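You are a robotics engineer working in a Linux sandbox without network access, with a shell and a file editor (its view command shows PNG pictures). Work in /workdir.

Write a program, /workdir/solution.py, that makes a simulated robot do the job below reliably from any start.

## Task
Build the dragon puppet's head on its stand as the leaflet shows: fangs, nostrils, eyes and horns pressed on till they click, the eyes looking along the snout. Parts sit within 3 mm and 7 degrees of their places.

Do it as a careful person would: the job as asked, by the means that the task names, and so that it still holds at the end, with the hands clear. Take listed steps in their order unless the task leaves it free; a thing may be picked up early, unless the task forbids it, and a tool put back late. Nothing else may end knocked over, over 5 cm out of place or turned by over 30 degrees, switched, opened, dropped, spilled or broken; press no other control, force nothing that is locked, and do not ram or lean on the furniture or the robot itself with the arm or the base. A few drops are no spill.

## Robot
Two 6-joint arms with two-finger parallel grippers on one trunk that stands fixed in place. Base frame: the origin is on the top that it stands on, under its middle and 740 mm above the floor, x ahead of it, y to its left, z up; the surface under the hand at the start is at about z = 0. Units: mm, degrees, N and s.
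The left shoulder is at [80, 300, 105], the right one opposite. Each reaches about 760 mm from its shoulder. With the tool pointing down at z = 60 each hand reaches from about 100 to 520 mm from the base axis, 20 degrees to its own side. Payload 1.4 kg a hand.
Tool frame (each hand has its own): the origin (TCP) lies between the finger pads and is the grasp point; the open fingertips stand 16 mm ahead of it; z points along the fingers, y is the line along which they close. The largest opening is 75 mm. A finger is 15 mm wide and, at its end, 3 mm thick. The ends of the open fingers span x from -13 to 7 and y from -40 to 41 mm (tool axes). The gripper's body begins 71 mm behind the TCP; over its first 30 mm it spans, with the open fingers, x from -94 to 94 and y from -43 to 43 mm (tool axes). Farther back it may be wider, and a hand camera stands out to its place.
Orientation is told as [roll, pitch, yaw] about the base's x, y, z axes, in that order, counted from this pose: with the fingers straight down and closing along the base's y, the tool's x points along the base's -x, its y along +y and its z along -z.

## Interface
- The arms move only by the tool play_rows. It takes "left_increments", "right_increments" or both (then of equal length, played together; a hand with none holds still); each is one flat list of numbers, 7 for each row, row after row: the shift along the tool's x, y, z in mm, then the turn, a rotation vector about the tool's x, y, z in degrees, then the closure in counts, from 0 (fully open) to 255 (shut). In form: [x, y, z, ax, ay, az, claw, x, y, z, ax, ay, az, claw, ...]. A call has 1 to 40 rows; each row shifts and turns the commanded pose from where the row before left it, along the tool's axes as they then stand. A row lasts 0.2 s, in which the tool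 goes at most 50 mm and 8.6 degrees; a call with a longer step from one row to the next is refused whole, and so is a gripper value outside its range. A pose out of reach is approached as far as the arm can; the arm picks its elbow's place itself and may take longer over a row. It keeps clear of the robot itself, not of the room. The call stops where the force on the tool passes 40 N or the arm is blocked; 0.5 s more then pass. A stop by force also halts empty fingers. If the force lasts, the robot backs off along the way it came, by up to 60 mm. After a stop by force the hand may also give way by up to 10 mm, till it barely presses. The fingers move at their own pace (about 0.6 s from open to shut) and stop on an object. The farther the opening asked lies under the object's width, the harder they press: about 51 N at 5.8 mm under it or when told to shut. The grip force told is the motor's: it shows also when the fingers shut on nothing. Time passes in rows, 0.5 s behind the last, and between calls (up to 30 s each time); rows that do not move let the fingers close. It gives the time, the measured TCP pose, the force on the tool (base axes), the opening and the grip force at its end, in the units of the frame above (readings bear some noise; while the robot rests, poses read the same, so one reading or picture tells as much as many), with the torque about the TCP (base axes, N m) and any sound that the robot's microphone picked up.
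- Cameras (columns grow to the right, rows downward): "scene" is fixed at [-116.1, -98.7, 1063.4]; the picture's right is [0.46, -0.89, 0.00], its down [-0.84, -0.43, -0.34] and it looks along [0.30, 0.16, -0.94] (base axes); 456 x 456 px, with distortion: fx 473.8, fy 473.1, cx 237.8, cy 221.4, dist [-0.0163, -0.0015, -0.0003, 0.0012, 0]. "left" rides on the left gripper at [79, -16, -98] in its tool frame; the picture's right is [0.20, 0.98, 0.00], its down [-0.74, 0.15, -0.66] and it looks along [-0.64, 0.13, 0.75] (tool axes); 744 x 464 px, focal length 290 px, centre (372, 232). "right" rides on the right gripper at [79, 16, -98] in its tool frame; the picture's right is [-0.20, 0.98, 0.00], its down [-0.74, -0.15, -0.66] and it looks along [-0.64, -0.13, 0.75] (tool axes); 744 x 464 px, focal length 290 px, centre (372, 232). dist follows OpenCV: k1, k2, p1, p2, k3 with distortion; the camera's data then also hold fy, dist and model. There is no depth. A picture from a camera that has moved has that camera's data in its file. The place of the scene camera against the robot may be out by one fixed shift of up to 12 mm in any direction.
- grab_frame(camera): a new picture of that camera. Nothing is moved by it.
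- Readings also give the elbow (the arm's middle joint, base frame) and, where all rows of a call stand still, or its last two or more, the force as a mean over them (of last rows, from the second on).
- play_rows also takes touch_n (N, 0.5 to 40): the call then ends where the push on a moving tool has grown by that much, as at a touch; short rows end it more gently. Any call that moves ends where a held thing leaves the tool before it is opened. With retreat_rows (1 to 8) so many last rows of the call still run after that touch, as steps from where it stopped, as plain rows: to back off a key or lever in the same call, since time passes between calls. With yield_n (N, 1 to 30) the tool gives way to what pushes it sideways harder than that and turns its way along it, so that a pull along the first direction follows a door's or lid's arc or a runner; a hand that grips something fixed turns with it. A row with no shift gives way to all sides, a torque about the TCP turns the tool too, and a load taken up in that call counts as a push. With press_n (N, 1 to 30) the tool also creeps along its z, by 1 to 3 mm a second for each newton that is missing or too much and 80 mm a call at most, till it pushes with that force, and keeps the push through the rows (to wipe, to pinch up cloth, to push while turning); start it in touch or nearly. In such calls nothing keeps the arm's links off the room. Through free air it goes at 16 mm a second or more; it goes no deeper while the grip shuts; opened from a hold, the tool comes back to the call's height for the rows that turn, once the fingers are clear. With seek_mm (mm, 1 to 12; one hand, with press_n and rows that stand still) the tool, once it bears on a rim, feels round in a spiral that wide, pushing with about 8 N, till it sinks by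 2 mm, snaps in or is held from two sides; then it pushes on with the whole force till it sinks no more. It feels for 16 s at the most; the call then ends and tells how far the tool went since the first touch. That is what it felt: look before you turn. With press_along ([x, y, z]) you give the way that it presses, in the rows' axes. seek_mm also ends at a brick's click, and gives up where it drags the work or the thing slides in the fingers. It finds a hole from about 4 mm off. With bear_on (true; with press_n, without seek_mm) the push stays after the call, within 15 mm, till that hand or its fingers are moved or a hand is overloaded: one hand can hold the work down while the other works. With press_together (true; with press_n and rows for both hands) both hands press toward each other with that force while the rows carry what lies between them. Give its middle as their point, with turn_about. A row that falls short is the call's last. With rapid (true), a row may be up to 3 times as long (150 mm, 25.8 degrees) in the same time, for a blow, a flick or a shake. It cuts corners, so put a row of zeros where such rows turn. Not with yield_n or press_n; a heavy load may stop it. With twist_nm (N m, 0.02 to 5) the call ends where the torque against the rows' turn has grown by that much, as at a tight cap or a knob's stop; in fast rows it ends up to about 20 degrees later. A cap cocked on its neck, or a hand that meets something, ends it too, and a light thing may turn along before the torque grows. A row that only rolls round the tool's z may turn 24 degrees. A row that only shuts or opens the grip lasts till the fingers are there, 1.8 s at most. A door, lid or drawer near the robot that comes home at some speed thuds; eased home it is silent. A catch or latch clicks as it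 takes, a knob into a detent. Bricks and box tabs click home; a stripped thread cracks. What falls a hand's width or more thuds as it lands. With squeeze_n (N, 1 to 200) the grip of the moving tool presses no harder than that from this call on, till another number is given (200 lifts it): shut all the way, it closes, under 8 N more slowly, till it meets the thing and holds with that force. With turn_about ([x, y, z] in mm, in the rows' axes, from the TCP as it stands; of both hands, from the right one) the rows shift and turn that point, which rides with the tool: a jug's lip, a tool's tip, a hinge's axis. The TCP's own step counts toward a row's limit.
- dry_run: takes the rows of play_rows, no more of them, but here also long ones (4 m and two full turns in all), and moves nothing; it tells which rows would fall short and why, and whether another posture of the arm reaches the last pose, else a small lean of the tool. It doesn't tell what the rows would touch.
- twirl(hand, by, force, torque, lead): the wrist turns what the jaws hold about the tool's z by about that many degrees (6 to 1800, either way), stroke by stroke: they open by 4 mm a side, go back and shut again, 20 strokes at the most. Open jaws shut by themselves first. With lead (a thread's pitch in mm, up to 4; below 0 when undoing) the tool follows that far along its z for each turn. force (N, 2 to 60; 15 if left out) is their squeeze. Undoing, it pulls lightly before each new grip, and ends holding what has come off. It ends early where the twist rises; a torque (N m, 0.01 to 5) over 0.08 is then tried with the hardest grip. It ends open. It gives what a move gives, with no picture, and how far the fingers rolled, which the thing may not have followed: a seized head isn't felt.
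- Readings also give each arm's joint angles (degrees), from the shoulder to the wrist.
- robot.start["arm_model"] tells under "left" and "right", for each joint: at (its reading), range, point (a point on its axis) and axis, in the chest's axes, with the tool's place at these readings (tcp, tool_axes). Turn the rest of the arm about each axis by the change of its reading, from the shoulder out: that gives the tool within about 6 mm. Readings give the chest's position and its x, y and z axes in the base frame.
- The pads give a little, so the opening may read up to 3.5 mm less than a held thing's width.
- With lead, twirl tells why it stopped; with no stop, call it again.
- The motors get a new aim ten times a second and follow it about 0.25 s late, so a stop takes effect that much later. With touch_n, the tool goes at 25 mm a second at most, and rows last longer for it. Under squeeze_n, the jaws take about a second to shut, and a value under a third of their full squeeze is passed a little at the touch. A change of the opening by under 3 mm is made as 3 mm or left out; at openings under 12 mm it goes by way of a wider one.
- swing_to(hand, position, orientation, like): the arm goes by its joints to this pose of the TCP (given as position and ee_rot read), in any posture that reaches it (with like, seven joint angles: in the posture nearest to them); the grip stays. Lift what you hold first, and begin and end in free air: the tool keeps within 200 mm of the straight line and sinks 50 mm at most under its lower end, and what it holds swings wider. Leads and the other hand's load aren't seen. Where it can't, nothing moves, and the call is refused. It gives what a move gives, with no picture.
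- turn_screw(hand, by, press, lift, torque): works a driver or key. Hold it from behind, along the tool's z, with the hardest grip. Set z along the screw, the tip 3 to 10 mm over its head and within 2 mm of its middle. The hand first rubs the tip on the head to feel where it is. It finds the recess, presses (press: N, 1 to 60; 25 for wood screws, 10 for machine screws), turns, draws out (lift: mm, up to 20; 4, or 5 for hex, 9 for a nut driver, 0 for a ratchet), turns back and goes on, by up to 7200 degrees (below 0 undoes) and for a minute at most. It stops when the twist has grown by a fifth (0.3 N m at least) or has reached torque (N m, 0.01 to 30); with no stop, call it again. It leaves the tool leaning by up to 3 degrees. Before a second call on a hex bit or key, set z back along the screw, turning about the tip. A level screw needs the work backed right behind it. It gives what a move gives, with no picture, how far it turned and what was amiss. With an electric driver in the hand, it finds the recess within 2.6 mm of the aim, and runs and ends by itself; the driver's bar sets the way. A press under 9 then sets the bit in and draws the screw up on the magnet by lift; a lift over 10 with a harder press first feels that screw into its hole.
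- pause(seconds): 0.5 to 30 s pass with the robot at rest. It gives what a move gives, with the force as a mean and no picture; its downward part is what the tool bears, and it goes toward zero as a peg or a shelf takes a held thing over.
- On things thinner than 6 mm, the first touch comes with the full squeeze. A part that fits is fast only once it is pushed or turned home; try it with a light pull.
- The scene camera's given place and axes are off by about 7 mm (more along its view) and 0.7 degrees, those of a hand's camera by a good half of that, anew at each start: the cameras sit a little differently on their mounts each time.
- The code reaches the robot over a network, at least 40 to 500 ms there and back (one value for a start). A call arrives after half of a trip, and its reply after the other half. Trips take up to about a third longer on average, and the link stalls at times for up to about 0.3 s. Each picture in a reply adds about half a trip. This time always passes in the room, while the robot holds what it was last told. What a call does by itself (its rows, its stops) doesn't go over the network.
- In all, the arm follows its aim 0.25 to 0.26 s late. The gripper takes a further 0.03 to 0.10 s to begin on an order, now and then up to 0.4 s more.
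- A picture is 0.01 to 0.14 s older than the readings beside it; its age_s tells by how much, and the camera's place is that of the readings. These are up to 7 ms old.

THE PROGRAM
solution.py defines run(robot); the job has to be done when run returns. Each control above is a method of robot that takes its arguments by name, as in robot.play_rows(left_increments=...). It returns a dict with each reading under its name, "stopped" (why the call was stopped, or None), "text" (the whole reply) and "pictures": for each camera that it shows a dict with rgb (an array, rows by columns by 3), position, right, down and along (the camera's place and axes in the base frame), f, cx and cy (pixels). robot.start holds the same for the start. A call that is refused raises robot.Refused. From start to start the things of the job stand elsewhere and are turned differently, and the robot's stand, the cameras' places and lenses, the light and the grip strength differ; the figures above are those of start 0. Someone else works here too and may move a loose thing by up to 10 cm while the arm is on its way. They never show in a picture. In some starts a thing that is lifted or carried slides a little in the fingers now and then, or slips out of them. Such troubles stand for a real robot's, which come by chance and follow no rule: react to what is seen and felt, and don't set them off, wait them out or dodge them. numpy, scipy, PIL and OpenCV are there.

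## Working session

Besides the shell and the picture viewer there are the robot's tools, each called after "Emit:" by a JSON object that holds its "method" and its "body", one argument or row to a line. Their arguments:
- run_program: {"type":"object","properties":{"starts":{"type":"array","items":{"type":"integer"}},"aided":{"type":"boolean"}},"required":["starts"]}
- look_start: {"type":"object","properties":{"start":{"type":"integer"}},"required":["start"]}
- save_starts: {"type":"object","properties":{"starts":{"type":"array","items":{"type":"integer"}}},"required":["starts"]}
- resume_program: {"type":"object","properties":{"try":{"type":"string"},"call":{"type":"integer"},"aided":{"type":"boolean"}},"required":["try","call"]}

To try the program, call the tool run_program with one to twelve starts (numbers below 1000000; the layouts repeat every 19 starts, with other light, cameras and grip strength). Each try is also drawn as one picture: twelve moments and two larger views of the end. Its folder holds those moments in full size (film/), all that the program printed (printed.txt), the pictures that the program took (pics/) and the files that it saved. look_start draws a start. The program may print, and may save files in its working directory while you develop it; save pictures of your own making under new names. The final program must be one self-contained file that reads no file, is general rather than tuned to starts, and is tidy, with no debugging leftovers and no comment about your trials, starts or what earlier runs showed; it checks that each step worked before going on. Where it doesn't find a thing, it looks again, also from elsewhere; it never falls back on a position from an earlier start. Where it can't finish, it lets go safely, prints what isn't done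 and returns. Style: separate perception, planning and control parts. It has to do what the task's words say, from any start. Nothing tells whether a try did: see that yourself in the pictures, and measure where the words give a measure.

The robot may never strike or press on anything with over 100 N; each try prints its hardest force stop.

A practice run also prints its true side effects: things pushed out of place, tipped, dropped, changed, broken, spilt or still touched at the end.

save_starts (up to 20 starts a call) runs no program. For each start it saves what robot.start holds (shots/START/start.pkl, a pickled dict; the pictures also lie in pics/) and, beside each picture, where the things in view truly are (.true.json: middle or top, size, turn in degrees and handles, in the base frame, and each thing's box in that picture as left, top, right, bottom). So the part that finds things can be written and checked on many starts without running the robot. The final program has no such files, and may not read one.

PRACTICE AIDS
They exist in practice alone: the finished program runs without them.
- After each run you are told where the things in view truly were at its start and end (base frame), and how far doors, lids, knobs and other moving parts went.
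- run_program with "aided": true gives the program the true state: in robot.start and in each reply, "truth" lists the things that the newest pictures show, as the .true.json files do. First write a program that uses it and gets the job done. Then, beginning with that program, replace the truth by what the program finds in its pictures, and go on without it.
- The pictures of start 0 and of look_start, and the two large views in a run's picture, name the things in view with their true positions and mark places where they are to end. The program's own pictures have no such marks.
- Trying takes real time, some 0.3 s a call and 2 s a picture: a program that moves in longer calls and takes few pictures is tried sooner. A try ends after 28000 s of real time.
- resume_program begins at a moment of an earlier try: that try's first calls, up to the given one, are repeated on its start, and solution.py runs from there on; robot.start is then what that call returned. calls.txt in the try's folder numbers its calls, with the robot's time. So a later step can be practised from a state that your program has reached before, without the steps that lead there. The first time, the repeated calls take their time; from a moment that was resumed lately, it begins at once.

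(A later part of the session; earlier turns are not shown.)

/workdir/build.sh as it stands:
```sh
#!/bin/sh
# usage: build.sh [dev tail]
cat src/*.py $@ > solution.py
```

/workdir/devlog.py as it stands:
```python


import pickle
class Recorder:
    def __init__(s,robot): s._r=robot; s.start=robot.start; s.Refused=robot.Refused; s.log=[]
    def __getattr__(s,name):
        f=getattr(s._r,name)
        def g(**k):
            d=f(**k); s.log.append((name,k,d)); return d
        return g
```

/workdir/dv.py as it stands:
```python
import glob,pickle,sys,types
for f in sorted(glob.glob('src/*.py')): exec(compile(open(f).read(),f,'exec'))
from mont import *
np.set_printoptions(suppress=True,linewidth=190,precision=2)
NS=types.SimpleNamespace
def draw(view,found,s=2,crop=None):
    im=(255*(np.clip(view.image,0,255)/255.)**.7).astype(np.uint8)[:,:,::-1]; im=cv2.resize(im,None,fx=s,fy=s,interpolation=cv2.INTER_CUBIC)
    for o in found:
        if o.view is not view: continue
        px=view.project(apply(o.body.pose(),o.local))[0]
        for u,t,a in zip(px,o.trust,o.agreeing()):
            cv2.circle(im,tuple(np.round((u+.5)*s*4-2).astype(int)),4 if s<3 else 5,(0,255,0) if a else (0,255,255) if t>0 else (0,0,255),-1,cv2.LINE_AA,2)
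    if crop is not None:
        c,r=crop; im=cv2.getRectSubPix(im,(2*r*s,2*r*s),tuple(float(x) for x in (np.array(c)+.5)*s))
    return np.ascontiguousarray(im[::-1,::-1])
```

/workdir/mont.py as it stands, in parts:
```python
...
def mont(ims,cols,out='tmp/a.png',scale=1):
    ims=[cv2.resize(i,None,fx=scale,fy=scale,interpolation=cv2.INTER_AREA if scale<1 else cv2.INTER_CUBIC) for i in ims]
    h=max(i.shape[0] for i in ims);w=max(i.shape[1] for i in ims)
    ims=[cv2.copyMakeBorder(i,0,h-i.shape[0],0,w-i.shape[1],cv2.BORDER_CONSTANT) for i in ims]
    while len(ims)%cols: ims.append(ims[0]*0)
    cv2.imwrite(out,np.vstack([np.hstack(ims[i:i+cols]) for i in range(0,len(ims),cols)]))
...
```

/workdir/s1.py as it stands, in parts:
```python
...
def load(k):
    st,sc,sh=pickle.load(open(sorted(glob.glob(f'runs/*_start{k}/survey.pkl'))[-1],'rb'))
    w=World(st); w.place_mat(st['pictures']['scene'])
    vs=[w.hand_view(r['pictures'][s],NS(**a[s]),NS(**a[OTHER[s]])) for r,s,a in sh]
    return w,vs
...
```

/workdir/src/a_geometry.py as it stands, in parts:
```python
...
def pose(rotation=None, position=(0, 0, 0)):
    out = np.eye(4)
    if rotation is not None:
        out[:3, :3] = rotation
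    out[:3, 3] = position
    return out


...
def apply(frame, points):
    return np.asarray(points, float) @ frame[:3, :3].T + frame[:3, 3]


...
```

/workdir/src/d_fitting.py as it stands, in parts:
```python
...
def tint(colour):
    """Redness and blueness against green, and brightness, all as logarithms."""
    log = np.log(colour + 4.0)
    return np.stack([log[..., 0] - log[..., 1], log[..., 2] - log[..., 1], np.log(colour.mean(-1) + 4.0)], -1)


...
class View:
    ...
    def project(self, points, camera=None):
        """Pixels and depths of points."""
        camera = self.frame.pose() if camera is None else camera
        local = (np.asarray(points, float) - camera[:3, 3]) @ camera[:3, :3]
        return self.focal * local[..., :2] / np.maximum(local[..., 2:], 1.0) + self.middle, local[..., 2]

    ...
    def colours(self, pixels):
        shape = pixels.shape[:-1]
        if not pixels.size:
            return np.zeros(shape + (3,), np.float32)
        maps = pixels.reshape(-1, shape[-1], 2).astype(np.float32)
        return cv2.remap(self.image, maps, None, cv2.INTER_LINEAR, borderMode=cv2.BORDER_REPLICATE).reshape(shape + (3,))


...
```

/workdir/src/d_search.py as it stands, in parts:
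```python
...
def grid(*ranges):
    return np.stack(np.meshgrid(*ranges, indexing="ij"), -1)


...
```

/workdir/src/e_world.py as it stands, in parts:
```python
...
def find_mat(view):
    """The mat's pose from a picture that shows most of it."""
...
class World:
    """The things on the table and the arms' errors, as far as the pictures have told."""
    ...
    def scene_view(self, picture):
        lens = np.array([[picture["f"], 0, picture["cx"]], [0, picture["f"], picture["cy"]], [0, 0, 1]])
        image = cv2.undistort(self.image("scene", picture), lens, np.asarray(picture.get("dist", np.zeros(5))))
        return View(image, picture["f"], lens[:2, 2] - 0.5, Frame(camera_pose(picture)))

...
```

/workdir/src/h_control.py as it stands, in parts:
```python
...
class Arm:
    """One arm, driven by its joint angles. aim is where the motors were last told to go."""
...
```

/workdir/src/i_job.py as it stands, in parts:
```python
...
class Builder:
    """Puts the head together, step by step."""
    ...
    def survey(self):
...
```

Emit:
{"method": "run_program", "body": {
  "starts": [0,2,3,4,6,7,8,10,12,13,15,16]
}}

```text
start 0: the program ran to its end; ended at 116 s after 49 calls; force stops 0; side effects: none; picture: runs/010_start0/film.png
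truly, at the start (base frame, mm): lower jaw middle [345.0, 372.0, 28.0], turned -90.0 degrees; red tongue middle [198.0, 429.0, 14.0], turned -120.0 degrees; dragon skull middle [440.0, 379.0, 44.0], turned -90.0 degrees; yellow locking pin middle [328.0, -61.0, 15.0], turned -108.0 degrees; orange snout crest middle [410.0, -145.0, 31.0], turned -90.0 degrees; red neck frill middle [465.0, -195.0, 48.0], turned -90.0 degrees; purple ear middle [410.0, -220.0, 36.0], turned -90.0 degrees; purple ear middle [410.0, -270.0, 36.0], turned -90.0 degrees; white fang middle [298.0, 338.0, 15.0], turned -34.0 degrees; white fang middle [217.0, 43.0, 15.0], turned 46.0 degrees; white fang middle [208.0, 295.0, 15.0], turned -4.0 degrees; lime nostril middle [151.0, -183.0, 6.0], turned 71.0 degrees; round eye middle [358.0, -363.0, 13.0], turned 84.0 degrees; yellow horn middle [295.0, -100.0, 15.0], turned 65.0 degrees; lime nostril middle [328.0, -162.0, 15.0], turned 37.0 degrees; round eye middle [338.0, -268.0, 22.0], turned -21.0 degrees
truly, at the end (base frame, mm): lower jaw middle [345.0, 372.0, 28.0], turned -90.0 degrees; red tongue middle [198.0, 429.0, 14.0], turned -120.0 degrees; dragon skull middle [440.0, 379.0, 44.0], turned -90.0 degrees; yellow locking pin middle [328.0, -61.0, 15.0], turned -108.0 degrees; orange snout crest middle [410.0, -145.0, 31.0], turned -90.0 degrees; red neck frill middle [465.0, -195.0, 48.0], turned -90.0 degrees; purple ear middle [410.0, -220.0, 36.0], turned -90.0 degrees; purple ear middle [410.0, -270.0, 36.0], turned -90.0 degrees; white fang middle [298.0, 338.0, 15.0], turned -34.0 degrees; white fang middle [515.0, 383.0, 6.0], turned -98.0 degrees; white fang middle [217.0, 43.0, 15.0], turned 46.0 degrees; white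 fang middle [208.0, 295.0, 15.0], turned -4.0 degrees; lime nostril middle [151.0, -183.0, 6.0], turned 71.0 degrees; round eye middle [358.0, -363.0, 13.0], turned 84.0 degrees; yellow horn middle [295.0, -100.0, 15.0], turned 65.0 degrees; lime nostril middle [328.0, -162.0, 15.0], turned 37.0 degrees
cpu 1.7137456979999999 22

start 2: the program ran to its end; ended at 135 s after 48 calls; force stops 0; side effects: none; picture: runs/010_start2/film.png
truly, at the start (base frame, mm): lower jaw middle [345.0, 472.0, 28.0], turned -90.0 degrees; red tongue middle [216.0, 524.0, 14.0], turned 165.0 degrees; dragon skull middle [440.0, 479.0, 44.0], turned -90.0 degrees; yellow locking pin middle [298.0, 55.0, 15.0], turned 4.0 degrees; orange snout crest middle [410.0, -45.0, 31.0], turned -90.0 degrees; red neck frill middle [465.0, -95.0, 48.0], turned -90.0 degrees; purple ear middle [410.0, -120.0, 36.0], turned -90.0 degrees; purple ear middle [410.0, -170.0, 36.0], turned -90.0 degrees; white fang middle [188.0, 443.0, 6.0], turned 30.0 degrees; white fang middle [275.0, 457.0, 15.0], turned 83.0 degrees; white fang middle [215.0, 96.0, 15.0], turned -24.0 degrees; lime nostril middle [298.0, -140.0, 15.0], turned -81.0 degrees; round eye middle [211.0, -283.0, 12.0], turned 159.0 degrees; yellow horn middle [155.0, -26.0, 6.0], turned -178.0 degrees; lime nostril middle [345.0, -37.0, 15.0], turned 94.0 degrees; round eye middle [102.0, -82.0, 13.0], turned 31.0 degrees
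truly, at the end (base frame, mm): lower jaw middle [345.0, 472.0, 28.0], turned -90.0 degrees; red tongue middle [216.0, 524.0, 14.0], turned 165.0 degrees; dragon skull middle [440.0, 479.0, 44.0], turned -90.0 degrees; yellow locking pin middle [298.0, 55.0, 15.0], turned 4.0 degrees; red neck frill middle [465.0, -95.0, 48.0], turned -90.0 degrees; purple ear middle [410.0, -170.0, 36.0], turned -90.0 degrees; white fang middle [188.0, 443.0, 6.0], turned 30.0 degrees; white fang middle [246.0, 101.0, 15.0], turned 23.0 degrees; white fang middle [215.0, 96.0, 15.0], turned -24.0 degrees; round eye middle [211.0, -283.0, 12.0], turned 159.0 degrees; yellow horn middle [155.0, -26.0, 6.0], turned -178.0 degrees
cpu 1.928406855 22

start 3: the program ran to its end; ended at 113 s after 48 calls; force stops 0; side effects: none; picture: runs/010_start3/film.png
truly, at the start (base frame, mm): lower jaw middle [345.0, 372.0, 28.0], turned -90.0 degrees; red tongue middle [234.0, 414.0, 14.0], turned -147.0 degrees; dragon skull middle [440.0, 379.0, 44.0], turned -90.0 degrees; yellow locking pin middle [247.0, -95.0, 15.0], turned 152.0 degrees; orange snout crest middle [410.0, -145.0, 31.0], turned -90.0 degrees; red neck frill middle [465.0, -195.0, 48.0], turned -90.0 degrees; purple ear middle [410.0, -220.0, 36.0], turned -90.0 degrees; purple ear middle [410.0, -270.0, 36.0], turned -90.0 degrees; white fang middle [288.0, 294.0, 15.0], turned 67.0 degrees; white fang middle [219.0, 345.0, 15.0], turned -20.0 degrees; white fang middle [261.0, 12.0, 15.0], turned -44.0 degrees; white fang middle [202.0, 53.0, 15.0], turned 87.0 degrees; lime nostril middle [265.0, -172.0, 15.0], turned 176.0 degrees; round eye middle [133.0, -191.0, 13.0], turned 69.0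 degrees; yellow horn middle [344.0, -186.0, 15.0], turned 74.0 degrees; lime nostril middle [138.0, -246.0, 6.0], turned 8.0 degrees
truly, at the end (base frame, mm): lower jaw middle [345.0, 372.0, 28.0], turned -90.0 degrees; red tongue middle [234.0, 414.0, 14.0], turned -147.0 degrees; dragon skull middle [440.0, 379.0, 44.0], turned -90.0 degrees; yellow locking pin middle [247.0, -95.0, 15.0], turned 152.0 degrees; orange snout crest middle [410.0, -145.0, 31.0], turned -90.0 degrees; red neck frill middle [465.0, -195.0, 48.0], turned -90.0 degrees; purple ear middle [410.0, -220.0, 36.0], turned -90.0 degrees; purple ear middle [410.0, -270.0, 36.0], turned -90.0 degrees; white fang middle [288.0, 294.0, 15.0], turned 67.0 degrees; white fang middle [219.0, 345.0, 15.0], turned -20.0 degrees; white fang middle [261.0, 12.0, 15.0], turned -44.0 degrees; white fang middle [202.0, 53.0, 15.0], turned 87.0 degrees
cpu 1.6416501449999998 22

start 4: the program crashed; ended at 10 s after 2 calls; force stops 0; side effects: none; picture: runs/010_start4/film.png
truly, at the start (base frame, mm): lower jaw middle [338.0, 547.0, 28.0], turned -79.0 degrees; red tongue middle [196.0, 488.0, 14.0], turned 161.0 degrees; dragon skull middle [440.0, 479.0, 44.0], turned -90.0 degrees; yellow locking pin middle [207.0, 115.0, 14.0], turned 41.0 degrees; orange snout crest middle [410.0, -45.0, 31.0], turned -90.0 degrees; red neck frill middle [465.0, -95.0, 48.0], turned -90.0 degrees; purple ear middle [410.0, -120.0, 36.0], turned -90.0 degrees; purple ear middle [410.0, -170.0, 36.0], turned -90.0 degrees; white fang middle [213.0, 429.0, 15.0], turned 86.0 degrees; white fang middle [257.0, 121.0, 15.0], turned 62.0 degrees; white fang middle [294.0, 150.0,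 15.0], turned -50.0 degrees; white fang middle [307.0, 389.0, 15.0], turned 60.0 degrees; lime nostril middle [297.0, 2.0, 15.0], turned 11.0 degrees; round eye middle [111.0, -57.0, 13.0], turned 75.0 degrees; yellow horn middle [386.0, -131.0, 15.0], turned 18.0 degrees; lime nostril middle [292.0, -221.0, 15.0], turned -4.0 degrees
truly, at the end (base frame, mm): lower jaw middle [338.0, 547.0, 28.0], turned -79.0 degrees; red tongue middle [196.0, 488.0, 14.0], turned 161.0 degrees; dragon skull middle [440.0, 479.0, 44.0], turned -90.0 degrees; yellow locking pin middle [207.0, 115.0, 14.0], turned 41.0 degrees; orange snout crest middle [410.0, -45.0, 31.0], turned -90.0 degrees; red neck frill middle [465.0, -95.0, 48.0], turned -90.0 degrees; purple ear middle [410.0, -120.0, 36.0], turned -90.0 degrees; purple ear middle [410.0, -170.0, 36.0], turned -90.0 degrees; white fang middle [257.0, 121.0, 15.0], turned 62.0 degrees; white fang middle [294.0, 150.0, 15.0], turned -50.0 degrees; white fang middle [307.0, 389.0, 15.0], turned 60.0 degrees; lime nostril middle [297.0, 2.0, 15.0], turned 11.0 degrees; round eye middle [111.0, -57.0, 13.0], turned 75.0 degrees; yellow horn middle [386.0, -131.0, 15.0], turned 18.0 degrees; lime nostril middle [292.0, -221.0, 15.0], turned -4.0 degrees; round eye middle [239.0, -79.0, 22.0], turned -42.0 degrees
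cpu 0.811423762 0
Traceback (most recent call last):
  File "solution.py", line 1671, in run
    try: b.survey()
         ~~~~~~~~^^
  File "solution.py", line 1648, in survey
    self.park(arm, 22)
    ~~~~~~~~~^^^^^^^^^
  File "solution.py", line 1642, in park
    self.travel(arm, options[np.argmax(self.space(arm).clearance(options, FULL_OPENING) > 30)], room)
    ~~~~~~~~~~~^^^^^^^^^^^^^^^^^^^^^^^^^^^^^^^^^^^^^^^^^^^^^^^^^^^^^^^^^^^^^^^^^^^^^^^^^^^^^^^^^^^^^^
  File "solution.py", line 1625, in travel
    arm.follow(find_path(self.space(arm), arm.joints, goal, arm.opening, room=room))
    ~~~~~~~~~~^^^^^^^^^^^^^^^^^^^^^^^^^^^^^^^^^^^^^^^^^^^^^^^^^^^^^^^^^^^^^^^^^^^^^^
  File "solution.py", line 1593, in follow
    self.play(np.vstack(aims + [corners[-1]]))
    ~~~~~~~~~^^^^^^^^^^^^^^^^^^^^^^^^^^^^^^^^^
  File "solution.py", line 1573, in play
    raise Trouble(f"the {self.side} arm was stopped: {reply['stopped'] or 'out of reach'}")
<run_path>.Trouble: the right arm was stopped: out of reach

start 6: the program crashed; ended at 0 s after 0 calls; force stops 0; side effects: none; picture: runs/010_start6/film.png
truly, at the start (base frame, mm): lower jaw middle [345.0, 372.0, 28.0], turned -90.0 degrees; red tongue middle [264.0, 396.0, 14.0], turned 77.0 degrees; dragon skull middle [440.0, 379.0, 44.0], turned -90.0 degrees; yellow locking pin middle [214.0, 2.0, 15.0], turned 2.0 degrees; orange snout crest middle [410.0, -145.0, 31.0], turned -90.0 degrees; red neck frill middle [465.0, -195.0, 48.0], turned -90.0 degrees; purple ear middle [410.0, -220.0, 36.0], turned -90.0 degrees; purple ear middle [410.0, -270.0, 36.0], turned -90.0 degrees; white fang middle [231.0, 300.0, 15.0], turned -36.0 degrees; white fang middle [205.0, 329.0, 15.0], turned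 -26.0 degrees; white fang middle [250.0, 170.0, 18.0], turned -90.0 degrees; lime nostril middle [340.0, -290.0, 15.0], turned -98.0 degrees; round eye middle [142.0, -192.0, 13.0], turned 153.0 degrees; yellow horn middle [155.0, -87.0, 6.0], turned 165.0 degrees; lime nostril middle [190.0, -250.0, 6.0], turned 111.0 degrees; round eye middle [331.0, -190.0, 22.0], turned -104.0 degrees
truly, at the end (base frame, mm): lower jaw middle [345.0, 372.0, 28.0], turned -90.0 degrees; red tongue middle [264.0, 396.0, 14.0], turned 77.0 degrees; dragon skull middle [440.0, 379.0, 44.0], turned -90.0 degrees; yellow locking pin middle [214.0, 2.0, 15.0], turned 2.0 degrees; orange snout crest middle [410.0, -145.0, 31.0], turned -90.0 degrees; red neck frill middle [465.0, -195.0, 48.0], turned -90.0 degrees; purple ear middle [410.0, -220.0, 36.0], turned -90.0 degrees; purple ear middle [410.0, -270.0, 36.0], turned -90.0 degrees; white fang middle [231.0, 300.0, 15.0], turned -36.0 degrees; white fang middle [205.0, 329.0, 15.0], turned -26.0 degrees; white fang middle [250.0, 170.0, 18.0], turned -90.0 degrees; lime nostril middle [340.0, -290.0, 15.0], turned -98.0 degrees; round eye middle [142.0, -192.0, 13.0], turned 153.0 degrees; yellow horn middle [155.0, -87.0, 6.0], turned 165.0 degrees; lime nostril middle [190.0, -250.0, 6.0], turned 111.0 degrees; round eye middle [331.0, -190.0, 22.0], turned -104.0 degrees
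cpu 0.017711672999999983 0
Traceback (most recent call last):
  File "solution.py", line 1671, in run
    try: b.survey()
         ~~~~~~~~^^
  File "solution.py", line 1646, in survey
    world.place_mat(self.rig.robot.start["pictures"]["scene"])
    ~~~~~~~~~~~~~~~^^^^^^^^^^^^^^^^^^^^^^^^^^^^^^^^^^^^^^^^^^^
  File "solution.py", line 1259, in place_mat
    self.mat = find_mat(self.scene_view(picture))
               ~~~~~~~~^^^^^^^^^^^^^^^^^^^^^^^^^^
  File "solution.py", line 1174, in find_mat
    raise Trouble("the mat is not in sight")
<run_path>.Trouble: the mat is not in sight

start 7: the program ran to its end; ended at 108 s after 48 calls; force stops 0; side effects: none; picture: runs/010_start7/film.png
truly, at the start (base frame, mm): lower jaw middle [345.0, 372.0, 28.0], turned -90.0 degrees; red tongue middle [255.0, 425.0, 14.0], turned -90.0 degrees; dragon skull middle [440.0, 379.0, 44.0], turned -90.0 degrees; yellow locking pin middle [292.0, -15.0, 15.0], turned -166.0 degrees; orange snout crest middle [410.0, -145.0, 31.0], turned -90.0 degrees; red neck frill middle [465.0, -195.0, 48.0], turned -90.0 degrees; purple ear middle [410.0, -220.0, 36.0], turned -90.0 degrees; purple ear middle [410.0, -270.0, 36.0], turned -90.0 degrees; white fang middle [287.0, 322.0, 15.0], turned 30.0 degrees; white fang middle [250.0, 215.0, 18.0], turned -90.0 degrees; white fang middle [212.0, 329.0, 15.0], turned 28.0 degrees; lime nostril middle [375.0, -326.0, 15.0], turned 51.0 degrees; round eye middle [89.0, -164.0, 13.0], turned -78.0 degrees; yellow horn middle [219.0, -319.0, 16.0], turned -168.0 degrees; lime nostril middle [222.0, -249.0, 15.0], turned -53.0 degrees; round eye middle [319.0, -116.0, 22.0], turned -144.0 degrees
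truly, at the end (base frame, mm): lower jaw middle [345.0, 372.0, 28.0], turned -90.0 degrees; red tongue middle [255.0, 425.0, 14.0], turned -90.0 degrees; dragon skull middle [440.0, 379.0, 44.0], turned -90.0 degrees; yellow locking pin middle [292.0, -15.0, 15.0], turned -166.0 degrees; orange snout crest middle [410.0, -145.0, 31.0], turned -90.0 degrees; red neck frill middle [465.0, -195.0, 48.0], turned -90.0 degrees; purple ear middle [410.0, -220.0, 36.0], turned -90.0 degrees; purple ear middle [410.0, -270.0, 36.0], turned -90.0 degrees; white fang middle [287.0, 322.0, 15.0], turned 30.0 degrees; white fang middle [250.0, 215.0, 18.0], turned -90.0 degrees; white fang middle [212.0, 329.0, 15.0], turned 28.0 degrees; lime nostril middle [375.0, -326.0, 15.0], turned 51.0 degrees; round eye middle [89.0, -164.0, 13.0], turned -78.0 degrees; yellow horn middle [219.0, -319.0, 16.0], turned -168.0 degrees; lime nostril middle [222.0, -249.0, 15.0], turned -53.0 degrees; round eye middle [319.0, -116.0, 22.0], turned -144.0 degrees
cpu 1.8413834910000002 22

start 8: the program ran to its end; ended at 107 s after 48 calls; force stops 0; side effects: none; picture: runs/010_start8/film.png
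truly, at the start (base frame, mm): lower jaw middle [345.0, 222.0, 28.0], turned -90.0 degrees; red tongue middle [204.0, 246.0, 14.0], turned -31.0 degrees; dragon skull middle [440.0, 229.0, 44.0], turned -90.0 degrees; yellow locking pin middle [227.0, -219.0, 15.0], turned -162.0 degrees; orange snout crest middle [410.0, -295.0, 31.0], turned -90.0 degrees; red neck frill middle [465.0, -345.0, 48.0], turned -90.0 degrees; purple ear middle [410.0, -370.0, 36.0], turned -90.0 degrees; purple ear middle [410.0, -420.0, 36.0], turned -90.0 degrees; white fang middle [215.0, 146.0, 15.0], turned -88.0 degrees; white fang middle [283.0, 241.0, 15.0], turned 86.0 degrees; white fang middle [245.0, 188.0, 15.0], turned 66.0 degrees; white fang middle [250.0, 20.0, 18.0], turned -90.0 degrees; lime nostril middle [361.0, -476.0, 15.0], turned -133.0 degrees; round eye middle [310.0, -503.0, 13.0], turned 86.0 degrees; yellow horn middle [213.0, -444.0, 16.0], turned 33.0 degrees; lime nostril middle [368.0, -313.0, 15.0], turned -169.0 degrees
truly, at the end (base frame, mm): lower jaw middle [345.0, 222.0, 28.0], turned -90.0 degrees; red tongue middle [204.0, 246.0, 14.0], turned -31.0 degrees; dragon skull middle [440.0, 229.0, 44.0], turned -90.0 degrees; orange snout crest middle [410.0, -295.0, 31.0], turned -90.0 degrees; red neck frill middle [465.0, -345.0, 48.0], turned -90.0 degrees; purple ear middle [410.0, -370.0, 36.0], turned -90.0 degrees; purple ear middle [410.0, -420.0, 36.0], turned -90.0 degrees; white fang middle [215.0, 146.0, 15.0], turned -88.0 degrees; white fang middle [283.0, 241.0, 15.0], turned 86.0 degrees; white fang middle [245.0, 188.0, 15.0], turned 66.0 degrees; white fang middle [250.0, 20.0, 18.0], turned -90.0 degrees; lime nostril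 middle [361.0, -476.0, 15.0], turned -133.0 degrees; round eye middle [310.0, -503.0, 13.0], turned 86.0 degrees; yellow horn middle [213.0, -444.0, 16.0], turned 33.0 degrees; lime nostril middle [368.0, -313.0, 15.0], turned -169.0 degrees; yellow horn middle [156.0, -396.0, 6.0], turned 177.0 degrees
cpu 1.822810826 22

start 10: the program ran to its end; ended at 108 s after 48 calls; force stops 0; side effects: none; picture: runs/010_start10/film.png
truly, at the start (base frame, mm): lower jaw middle [312.0, 320.0, 28.0], turned -78.0 degrees; red tongue middle [220.0, 329.0, 14.0], turned 92.0 degrees; dragon skull middle [440.0, 279.0, 44.0], turned -90.0 degrees; yellow locking pin middle [274.0, -140.0, 15.0], turned -78.0 degrees; orange snout crest middle [410.0, -245.0, 31.0], turned -90.0 degrees; red neck frill middle [465.0, -295.0, 48.0], turned -90.0 degrees; purple ear middle [410.0, -320.0, 36.0], turned -90.0 degrees; purple ear middle [410.0, -370.0, 36.0], turned -90.0 degrees; white fang middle [392.0, 365.0, 15.0], turned -39.0 degrees; white fang middle [185.0, 273.0, 6.0], turned -151.0 degrees; white fang middle [221.0, -86.0, 15.0], turned 105.0 degrees; lime nostril middle [318.0, -315.0, 15.0], turned 76.0 degrees; round eye middle [366.0, -418.0, 22.0], turned -7.0 degrees; yellow horn middle [281.0, -464.0, 6.0], turned -143.0 degrees; lime nostril middle [274.0, -303.0, 15.0], turned -141.0 degrees; yellow horn middle [251.0, -262.0, 16.0], turned -78.0 degrees
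truly, at the end (base frame, mm): lower jaw middle [312.0, 320.0, 28.0], turned -78.0 degrees; red tongue middle [220.0, 329.0, 14.0], turned 92.0 degrees; dragon skull middle [440.0, 279.0, 44.0], turned -90.0 degrees; yellow locking pin middle [274.0, -140.0, 15.0], turned -78.0 degrees; orange snout crest middle [410.0, -245.0, 31.0], turned -90.0 degrees; red neck frill middle [465.0, -295.0, 48.0], turned -90.0 degrees; purple ear middle [410.0, -320.0, 36.0], turned -90.0 degrees; purple ear middle [410.0, -370.0, 36.0], turned -90.0 degrees; white fang middle [392.0, 365.0, 15.0], turned -39.0 degrees; white fang middle [185.0, 273.0, 6.0], turned -151.0 degrees; white fang middle [221.0, -86.0, 15.0], turned 105.0 degrees; lime nostril middle [318.0, -315.0, 15.0], turned 76.0 degrees; round eye middle [366.0, -418.0, 22.0], turned -7.0 degrees; yellow horn middle [281.0, -464.0, 6.0], turned -143.0 degrees; lime nostril middle [274.0, -303.0, 15.0], turned -141.0 degrees; round eye middle [217.0, -216.0, 22.0], turned -173.0 degrees
cpu 1.6219926939999998 22

start 12: the program crashed; ended at 5 s after 1 calls; force stops 0; side effects: none; picture: runs/010_start12/film.png
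truly, at the start (base frame, mm): lower jaw middle [345.0, 322.0, 28.0], turned -90.0 degrees; red tongue middle [232.0, 356.0, 14.0], turned 88.0 degrees; dragon skull middle [447.0, 371.0, 44.0], turned -99.0 degrees; yellow locking pin middle [224.0, -118.0, 15.0], turned -3.0 degrees; orange snout crest middle [410.0, -195.0, 31.0], turned -90.0 degrees; red neck frill middle [465.0, -245.0, 48.0], turned -90.0 degrees; purple ear middle [410.0, -270.0, 36.0], turned -90.0 degrees; purple ear middle [410.0, -320.0, 36.0], turned -90.0 degrees; white fang middle [148.0, 28.0, 6.0], turned -93.0 degrees; white fang middle [193.0, 308.0, 9.0], turned 114.0 degrees; white fang middle [194.0, -63.0, 10.0], turned -136.0 degrees; white fang middle [278.0, 371.0, 15.0], turned -33.0 degrees; lime nostril middle [257.0, -174.0, 15.0], turned -73.0 degrees; round eye middle [144.0, -173.0, 13.0], turned 107.0 degrees; yellow horn middle [340.0, -432.0, 6.0], turned 91.0 degrees; lime nostril middle [286.0, -241.0, 15.0], turned -110.0 degrees
truly, at the end (base frame, mm): lower jaw middle [345.0, 322.0, 28.0], turned -90.0 degrees; red tongue middle [232.0, 356.0, 14.0], turned 88.0 degrees; dragon skull middle [447.0, 371.0, 44.0], turned -99.0 degrees; orange snout crest middle [410.0, -195.0, 31.0], turned -90.0 degrees; red neck frill middle [465.0, -245.0, 48.0], turned -90.0 degrees; purple ear middle [410.0, -270.0, 36.0], turned -90.0 degrees; purple ear middle [410.0, -320.0, 36.0], turned -90.0 degrees; white fang middle [193.0, 308.0, 9.0], turned 114.0 degrees; white fang middle [278.0, 371.0, 15.0], turned -33.0 degrees; round eye middle [144.0, -173.0, 13.0], turned 107.0 degrees; yellow horn middle [340.0, -432.0, 6.0], turned 91.0 degrees; lime nostril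 middle [286.0, -241.0, 15.0], turned -110.0 degrees; round eye middle [363.0, -233.0, 22.0], turned -10.0 degrees; yellow horn middle [166.0, -344.0, 6.0], turned -30.0 degrees; blue felt board middle [350.0, 45.0, 15.0], turned -90.0 degrees; head stand middle [370.0, 45.0, 42.0], turned -90.0 degrees
cpu 0.7196516669999999 0
Traceback (most recent call last):
  File "solution.py", line 1671, in run
    try: b.survey()
         ~~~~~~~~^^
  File "solution.py", line 1648, in survey
    self.park(arm, 22)
    ~~~~~~~~~^^^^^^^^^
  File "solution.py", line 1642, in park
    self.travel(arm, options[np.argmax(self.space(arm).clearance(options, FULL_OPENING) > 30)], room)
    ~~~~~~~~~~~^^^^^^^^^^^^^^^^^^^^^^^^^^^^^^^^^^^^^^^^^^^^^^^^^^^^^^^^^^^^^^^^^^^^^^^^^^^^^^^^^^^^^^
  File "solution.py", line 1625, in travel
    arm.follow(find_path(self.space(arm), arm.joints, goal, arm.opening, room=room))
    ~~~~~~~~~~^^^^^^^^^^^^^^^^^^^^^^^^^^^^^^^^^^^^^^^^^^^^^^^^^^^^^^^^^^^^^^^^^^^^^^
  File "solution.py", line 1593, in follow
    self.play(np.vstack(aims + [corners[-1]]))
    ~~~~~~~~~^^^^^^^^^^^^^^^^^^^^^^^^^^^^^^^^^
  File "solution.py", line 1573, in play
    raise Trouble(f"the {self.side} arm was stopped: {reply['stopped'] or 'out of reach'}")
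<run_path>.Trouble: the left arm was stopped: out of reach

start 13: the program ran to its end; ended at 122 s after 49 calls; force stops 0; side effects: none; picture: runs/010_start13/film.png
truly, at the start (base frame, mm): lower jaw middle [345.0, 372.0, 28.0], turned -90.0 degrees; dragon skull middle [440.0, 379.0, 44.0], turned -90.0 degrees; yellow locking pin middle [214.0, -56.0, 15.0], turned -169.0 degrees; orange snout crest middle [410.0, -145.0, 31.0], turned -90.0 degrees; red neck frill middle [465.0, -195.0, 48.0], turned -90.0 degrees; purple ear middle [410.0, -220.0, 36.0], turned -90.0 degrees; purple ear middle [410.0, -270.0, 36.0], turned -90.0 degrees; white fang middle [286.0, -54.0, 15.0], turned 72.0 degrees; white fang middle [282.0, 317.0, 15.0], turned -160.0 degrees; white fang middle [208.0, 298.0, 15.0], turned -49.0 degrees; lime nostril middle [118.0, -177.0, 6.0], turned 26.0 degrees; round eye middle [357.0, -181.0, 22.0], turned 169.0 degrees; yellow horn middle [327.0, -307.0, 16.0], turned -74.0 degrees; lime nostril middle [233.0, -275.0, 15.0], turned -3.0 degrees; round eye middle [164.0, -199.0, 13.0], turned 106.0 degrees; yellow horn middle [213.0, -329.0, 16.0], turned -22.0 degrees
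truly, at the end (base frame, mm): lower jaw middle [345.0, 372.0, 28.0], turned -90.0 degrees; red tongue middle [255.0, 425.0, 14.0], turned -90.0 degrees; dragon skull middle [440.0, 379.0, 44.0], turned -90.0 degrees; yellow locking pin middle [214.0, -56.0, 15.0], turned -169.0 degrees; orange snout crest middle [410.0, -145.0, 31.0], turned -90.0 degrees; red neck frill middle [465.0, -195.0, 48.0], turned -90.0 degrees; purple ear middle [410.0, -220.0, 36.0], turned -90.0 degrees; purple ear middle [410.0, -270.0, 36.0], turned -90.0 degrees; white fang middle [215.0, 417.0, 15.0], turned -95.0 degrees; white fang middle [286.0, -54.0, 15.0], turned 72.0 degrees; white fang middle [282.0, 317.0, 15.0], turned -160.0 degrees; white fang middle [208.0, 298.0, 15.0], turned -49.0 degrees; lime nostril middle [118.0, -177.0, 6.0], turned 26.0 degrees; round eye middle [357.0, -181.0, 22.0], turned 169.0 degrees; yellow horn middle [327.0, -307.0, 16.0], turned -74.0 degrees; lime nostril middle [233.0, -275.0, 15.0], turned -3.0 degrees
cpu 1.693460329 22

start 15: the program crashed; ended at 5 s after 1 calls; force stops 0; side effects: none; picture: runs/010_start15/film.png
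truly, at the start (base frame, mm): lower jaw middle [368.0, 229.0, 28.0], turned -81.0 degrees; red tongue middle [255.0, 225.0, 14.0], turned -90.0 degrees; dragon skull middle [475.0, 182.0, 43.0], turned 83.0 degrees; yellow locking pin middle [269.0, -289.0, 15.0], turned 156.0 degrees; orange snout crest middle [410.0, -345.0, 31.0], turned -90.0 degrees; red neck frill middle [465.0, -395.0, 48.0], turned -90.0 degrees; purple ear middle [410.0, -420.0, 36.0], turned -90.0 degrees; purple ear middle [410.0, -470.0, 36.0], turned -90.0 degrees; white fang middle [224.0, 93.0, 15.0], turned 30.0 degrees; white fang middle [289.0, 152.0, 15.0], turned -29.0 degrees; white fang middle [193.0, -197.0, 6.0], turned -70.0 degrees; white fang middle [218.0, -160.0, 15.0], turned 80.0 degrees; lime nostril middle [202.0, -485.0, 15.0], turned -162.0 degrees; round eye middle [206.0, -286.0, 22.0], turned -54.0 degrees; yellow horn middle [386.0, -506.0, 15.0], turned -23.0 degrees; round eye middle [188.0, -380.0, 13.0], turned -180.0 degrees
truly, at the end (base frame, mm): lower jaw middle [368.0, 229.0, 28.0], turned -81.0 degrees; red tongue middle [255.0, 225.0, 14.0], turned -90.0 degrees; dragon skull middle [475.0, 182.0, 43.0], turned 83.0 degrees; yellow locking pin middle [269.0, -289.0, 15.0], turned 156.0 degrees; orange snout crest middle [410.0, -345.0, 31.0], turned -90.0 degrees; red neck frill middle [465.0, -395.0, 48.0], turned -90.0 degrees; purple ear middle [410.0, -420.0, 36.0], turned -90.0 degrees; purple ear middle [410.0, -470.0, 36.0], turned -90.0 degrees; white fang middle [224.0, 93.0, 15.0], turned 30.0 degrees; white fang middle [289.0, 152.0, 15.0], turned -29.0 degrees; white fang middle [193.0, -197.0, 6.0], turned -70.0 degrees; white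 fang middle [218.0, -160.0, 15.0], turned 80.0 degrees; lime nostril middle [202.0, -485.0, 15.0], turned -162.0 degrees; round eye middle [206.0, -286.0, 22.0], turned -54.0 degrees; yellow horn middle [386.0, -506.0, 15.0], turned -23.0 degrees; round eye middle [188.0, -380.0, 13.0], turned -180.0 degrees
cpu 0.822358446 0
Traceback (most recent call last):
  File "solution.py", line 1671, in run
    try: b.survey()
         ~~~~~~~~^^
  File "solution.py", line 1648, in survey
    self.park(arm, 22)
    ~~~~~~~~~^^^^^^^^^
  File "solution.py", line 1642, in park
    self.travel(arm, options[np.argmax(self.space(arm).clearance(options, FULL_OPENING) > 30)], room)
    ~~~~~~~~~~~^^^^^^^^^^^^^^^^^^^^^^^^^^^^^^^^^^^^^^^^^^^^^^^^^^^^^^^^^^^^^^^^^^^^^^^^^^^^^^^^^^^^^^
  File "solution.py", line 1625, in travel
    arm.follow(find_path(self.space(arm), arm.joints, goal, arm.opening, room=room))
    ~~~~~~~~~~^^^^^^^^^^^^^^^^^^^^^^^^^^^^^^^^^^^^^^^^^^^^^^^^^^^^^^^^^^^^^^^^^^^^^^
  File "solution.py", line 1593, in follow
    self.play(np.vstack(aims + [corners[-1]]))
    ~~~~~~~~~^^^^^^^^^^^^^^^^^^^^^^^^^^^^^^^^^
  File "solution.py", line 1573, in play
    raise Trouble(f"the {self.side} arm was stopped: {reply['stopped'] or 'out of reach'}")
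<run_path>.Trouble: the left arm was stopped: out of reach

start 16: the program crashed; ended at 114 s after 49 calls; force stops 0; side effects: none; picture: runs/010_start16/film.png
truly, at the start (base frame, mm): lower jaw middle [345.0, 472.0, 28.0], turned -90.0 degrees; red tongue middle [255.0, 525.0, 14.0], turned -90.0 degrees; dragon skull middle [440.0, 479.0, 44.0], turned -90.0 degrees; yellow locking pin middle [233.0, 19.0, 15.0], turned 158.0 degrees; orange snout crest middle [410.0, -45.0, 31.0], turned -90.0 degrees; red neck frill middle [465.0, -95.0, 48.0], turned -90.0 degrees; purple ear middle [410.0, -120.0, 36.0], turned -90.0 degrees; purple ear middle [410.0, -170.0, 36.0], turned -90.0 degrees; white fang middle [211.0, 520.0, 15.0], turned -16.0 degrees; white fang middle [188.0, 75.0, 6.0], turned 27.0 degrees; lime nostril middle [185.0, -79.0, 6.0], turned -38.0 degrees; round eye middle [206.0, -190.0, 22.0], turned -11.0 degrees; yellow horn middle [374.0, -270.0, 6.0], turned 134.0 degrees; lime nostril middle [385.0, -36.0, 15.0], turned -174.0 degrees; round eye middle [129.0, -28.0, 13.0], turned -126.0 degrees; yellow horn middle [318.0, -30.0, 15.0], turned -25.0 degrees
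truly, at the end (base frame, mm): lower jaw middle [345.0, 472.0, 28.0], turned -90.0 degrees; red tongue middle [255.0, 525.0, 14.0], turned -90.0 degrees; dragon skull middle [440.0, 479.0, 44.0], turned -90.0 degrees; yellow locking pin middle [233.0, 19.0, 15.0], turned 158.0 degrees; orange snout crest middle [410.0, -45.0, 31.0], turned -90.0 degrees; red neck frill middle [465.0, -95.0, 48.0], turned -90.0 degrees; purple ear middle [410.0, -120.0, 36.0], turned -90.0 degrees; purple ear middle [410.0, -170.0, 36.0], turned -90.0 degrees; white fang middle [211.0, 520.0, 15.0], turned -16.0 degrees; white fang middle [188.0, 75.0, 6.0], turned 27.0 degrees; lime nostril middle [185.0, -79.0, 6.0], turned -38.0 degrees; round eye middle [206.0, -190.0, 22.0], turned -11.0 degrees; yellow horn middle [374.0, -270.0, 6.0], turned 134.0 degrees; lime nostril middle [385.0, -36.0, 15.0], turned -174.0 degrees; round eye middle [129.0, -28.0, 13.0], turned -126.0 degrees; yellow horn middle [318.0, -30.0, 15.0], turned -25.0 degrees
cpu 1.868174351 22
Traceback (most recent call last):
  File "solution.py", line 1671, in run
    try: b.survey()
         ~~~~~~~~^^
  File "solution.py", line 1651, in survey
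    world.take_in(self.tour(stops, 22))
                  ~~~~~~~~~^^^^^^^^^^^
  File "solution.py", line 1636, in tour
    self.park(arm, room)
    ~~~~~~~~~^^^^^^^^^^^
  File "solution.py", line 1642, in park
    self.travel(arm, options[np.argmax(self.space(arm).clearance(options, FULL_OPENING) > 30)], room)
    ~~~~~~~~~~~^^^^^^^^^^^^^^^^^^^^^^^^^^^^^^^^^^^^^^^^^^^^^^^^^^^^^^^^^^^^^^^^^^^^^^^^^^^^^^^^^^^^^^
  File "solution.py", line 1625, in travel
    arm.follow(find_path(self.space(arm), arm.joints, goal, arm.opening, room=room))
    ~~~~~~~~~~^^^^^^^^^^^^^^^^^^^^^^^^^^^^^^^^^^^^^^^^^^^^^^^^^^^^^^^^^^^^^^^^^^^^^^
  File "solution.py", line 1593, in follow
    self.play(np.vstack(aims + [corners[-1]]))
    ~~~~~~~~~^^^^^^^^^^^^^^^^^^^^^^^^^^^^^^^^^
  File "solution.py", line 1573, in play
    raise Trouble(f"the {self.side} arm was stopped: {reply['stopped'] or 'out of reach'}")
<run_path>.Trouble: the right arm was stopped: out of reach
```

```bash
cd /workdir
cat > tail_x.py <<'E'
def run(robot):
    r=Recorder(robot); b=Builder(r); np.set_printoptions(suppress=True,linewidth=190,precision=1)
    pl=Arm.play
    def play(s,aims,**k):
        try: pl(s,aims,**k)
        except Trouble:
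            print(aims[::2]); print(r.log[-1][2]['text'][:700]); print(s.joints); raise SystemExit
    Arm.play=play
    try: b.survey()
    except SystemExit: pass
E
./build.sh devlog.py tail_x.py
export OMP_NUM_THREADS=1 OPENBLAS_NUM_THREADS=1; (python3 s1.py 0 2 3 7 > tmp/o1 2>&1 & python3 s1.py 8 10 13 16 > tmp/o2 2>&1) &
python3 - <<'E'
from dv import *
ims=[]
for f in ['runs/010_start6/pics/000_scene.png','shots/6/pics/000_scene.png']: ims.append(cv2.imread(f))
for k in range(19):
    st=pickle.load(open(f'shots/{k}/start.pkl','rb')); v=World(st).scene_view(st['pictures']['scene'])
    t=tint(v.image)
    try: m=find_mat(v).pose(); px=v.project(apply(m,grid(np.arange(-100,100,20.),np.arange(-400,400,20.),[0]).reshape(-1,3)))[0]; print(k,m[:2,3].round(),np.median(tint(v.colours(px)),0),end=' | ')
    except Trouble as e: print(k,e,end=' | ')
mont(ims,2)
E
```

```text
0 [351. 107.] [-0.14  0.25  3.9 ] | 1 [342.  -8.] [-0.07  0.15  4.45] | 2 [342. 197.] [-0.15  0.16  4.21] | 3 [339. 102.] [-0.17  0.2   4.04] | 4 [357. 216.] [-0.1   0.16  4.22] | 5 [341.  87.] [-0.18  0.28  4.11] | 6 the mat is not in sight | 7 [341. 101.] [-0.12  0.24  4.39] | 8 [351. -50.] [-0.12  0.19  4.26] | 9 [370.  85.] [-0.11  0.21  4.06] | 10 [363.  -9.] [-0.12  0.18  4.1 ] | 11 [363.  88.] [-0.15  0.24  4.09] | 12 [347.  38.] [-0.08  0.21  4.13] | 13 [343.  86.] [-0.14  0.2   4.2 ] | 14 [369.  -5.] [-0.14  0.25  4.32] | 15 [ 367. -104.] [-0.21  0.25  4.23] | 16 [373. 179.] [-0.1   0.21  4.  ] | 17 [366.  84.] [-0.11  0.17  4.26] | 18 [349. 114.] [-0.18  0.25  4.22] | 
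```

Emit:
{"method": "run_program", "body": {
  "starts": [12]
}}

```text
start 12: the program ran to its end; ended at 5 s after 1 calls; force stops 0; side effects: none; picture: runs/011_start12/film.png
truly, at the start (base frame, mm): lower jaw middle [345.0, 322.0, 28.0], turned -90.0 degrees; red tongue middle [232.0, 356.0, 14.0], turned 88.0 degrees; dragon skull middle [447.0, 371.0, 44.0], turned -99.0 degrees; yellow locking pin middle [224.0, -118.0, 15.0], turned -3.0 degrees; orange snout crest middle [410.0, -195.0, 31.0], turned -90.0 degrees; red neck frill middle [465.0, -245.0, 48.0], turned -90.0 degrees; purple ear middle [410.0, -270.0, 36.0], turned -90.0 degrees; purple ear middle [410.0, -320.0, 36.0], turned -90.0 degrees; white fang middle [148.0, 28.0, 6.0], turned -93.0 degrees; white fang middle [193.0, 308.0, 9.0], turned 114.0 degrees; white fang middle [194.0, -63.0, 10.0], turned -136.0 degrees; white fang middle [278.0, 371.0, 15.0], turned -33.0 degrees; lime nostril middle [257.0, -174.0, 15.0], turned -73.0 degrees; round eye middle [144.0, -173.0, 13.0], turned 107.0 degrees; yellow horn middle [340.0, -432.0, 6.0], turned 91.0 degrees; lime nostril middle [286.0, -241.0, 15.0], turned -110.0 degrees
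truly, at the end (base frame, mm): lower jaw middle [345.0, 322.0, 28.0], turned -90.0 degrees; red tongue middle [232.0, 356.0, 14.0], turned 88.0 degrees; dragon skull middle [447.0, 371.0, 44.0], turned -99.0 degrees; orange snout crest middle [410.0, -195.0, 31.0], turned -90.0 degrees; red neck frill middle [465.0, -245.0, 48.0], turned -90.0 degrees; purple ear middle [410.0, -270.0, 36.0], turned -90.0 degrees; purple ear middle [410.0, -320.0, 36.0], turned -90.0 degrees; white fang middle [193.0, 308.0, 9.0], turned 114.0 degrees; white fang middle [278.0, 371.0, 15.0], turned -33.0 degrees; round eye middle [144.0, -173.0, 13.0], turned 107.0 degrees; yellow horn middle [340.0, -432.0, 6.0], turned 91.0 degrees; lime nostril middle [286.0, -241.0, 15.0], turned -110.0 degrees; round eye middle [363.0, -233.0, 22.0], turned -10.0 degrees; yellow horn middle [166.0, -344.0, 6.0], turned -30.0 degrees; blue felt board middle [350.0, 45.0, 15.0], turned -90.0 degrees; head stand middle [370.0, 45.0, 42.0], turned -90.0 degrees
[[ -0.2  25.1  75.   80.6  90.    0.8]
 [ -3.6  21.1  72.6  80.6  91.    3. ]
 [ -9.3  14.4  68.6  80.5  92.7   6.8]
 [-15.    7.8  64.6  80.5  94.5  10.6]
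 [-20.6   1.2  60.6  80.5  96.2  14.4]
 [-26.2  -5.4  56.6  80.5  97.9  18.2]
 [-31.8 -12.   52.7  80.5  99.6  21.9]
 [-37.5 -18.6  48.7  80.5 101.3  25.7]
 [-43.2 -25.3  44.6  80.5 103.1  29.6]
 [-48.1 -31.   41.2  80.4 104.6  32.8]
 [-49.6 -32.8  40.1  80.4 105.   33.8]
 [-51.  -31.6  42.2  79.7 104.   31.4]
 [-55.5 -27.7  48.7  77.4 100.7  24. ]
 [-61.  -22.8  56.8  74.6  96.6  14.9]
 [-66.7 -17.9  65.1  71.7  92.4   5.5]
 [-69.5 -15.4  69.2  70.3  90.4   0.9]
 [-70.  -15.   70.   70.   90.    0. ]]
t: 5.0
left_position: [167.3, 421.9, 519.6]
left_ee_rot: [-71.8, -61.7, 130.0]
left_contact_force: [-0.5, 0.3, -3.2]
left_moment: [0.07, 0.01, -0.06]
left_opening: 74.9
left_gripper_force: 0.1
left_joint angles: [-25.3, -24.9, 0.0, 43.5, 81.3, 120.5, 32.1]
left_elbow: [-22.9, 261.2, 344.0]
left hand out of reach, approached as far as the arm can: row 18 (row 18: joint 4 at its end (1 is at the shoulder); short by 35.0 mm and 7.0 degrees)
right_position: [397.3, -297.1, 120.8]
right_ee_rot: [0.2, 1.8, 0.1]
right_contact_force: [0.9, -0.6, 0.3]
right_moment: [-0.01, -0.02, 0.02]
right_opening: 74.9
right_gripper_force: 0.1
right_joint angles: [0.4, 26.3, 0.0, 73.4, 82.1, 89.8, 0.3]
right_elbow
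[-29.8 -25.2  44.   80.7 116.   31.3]
```

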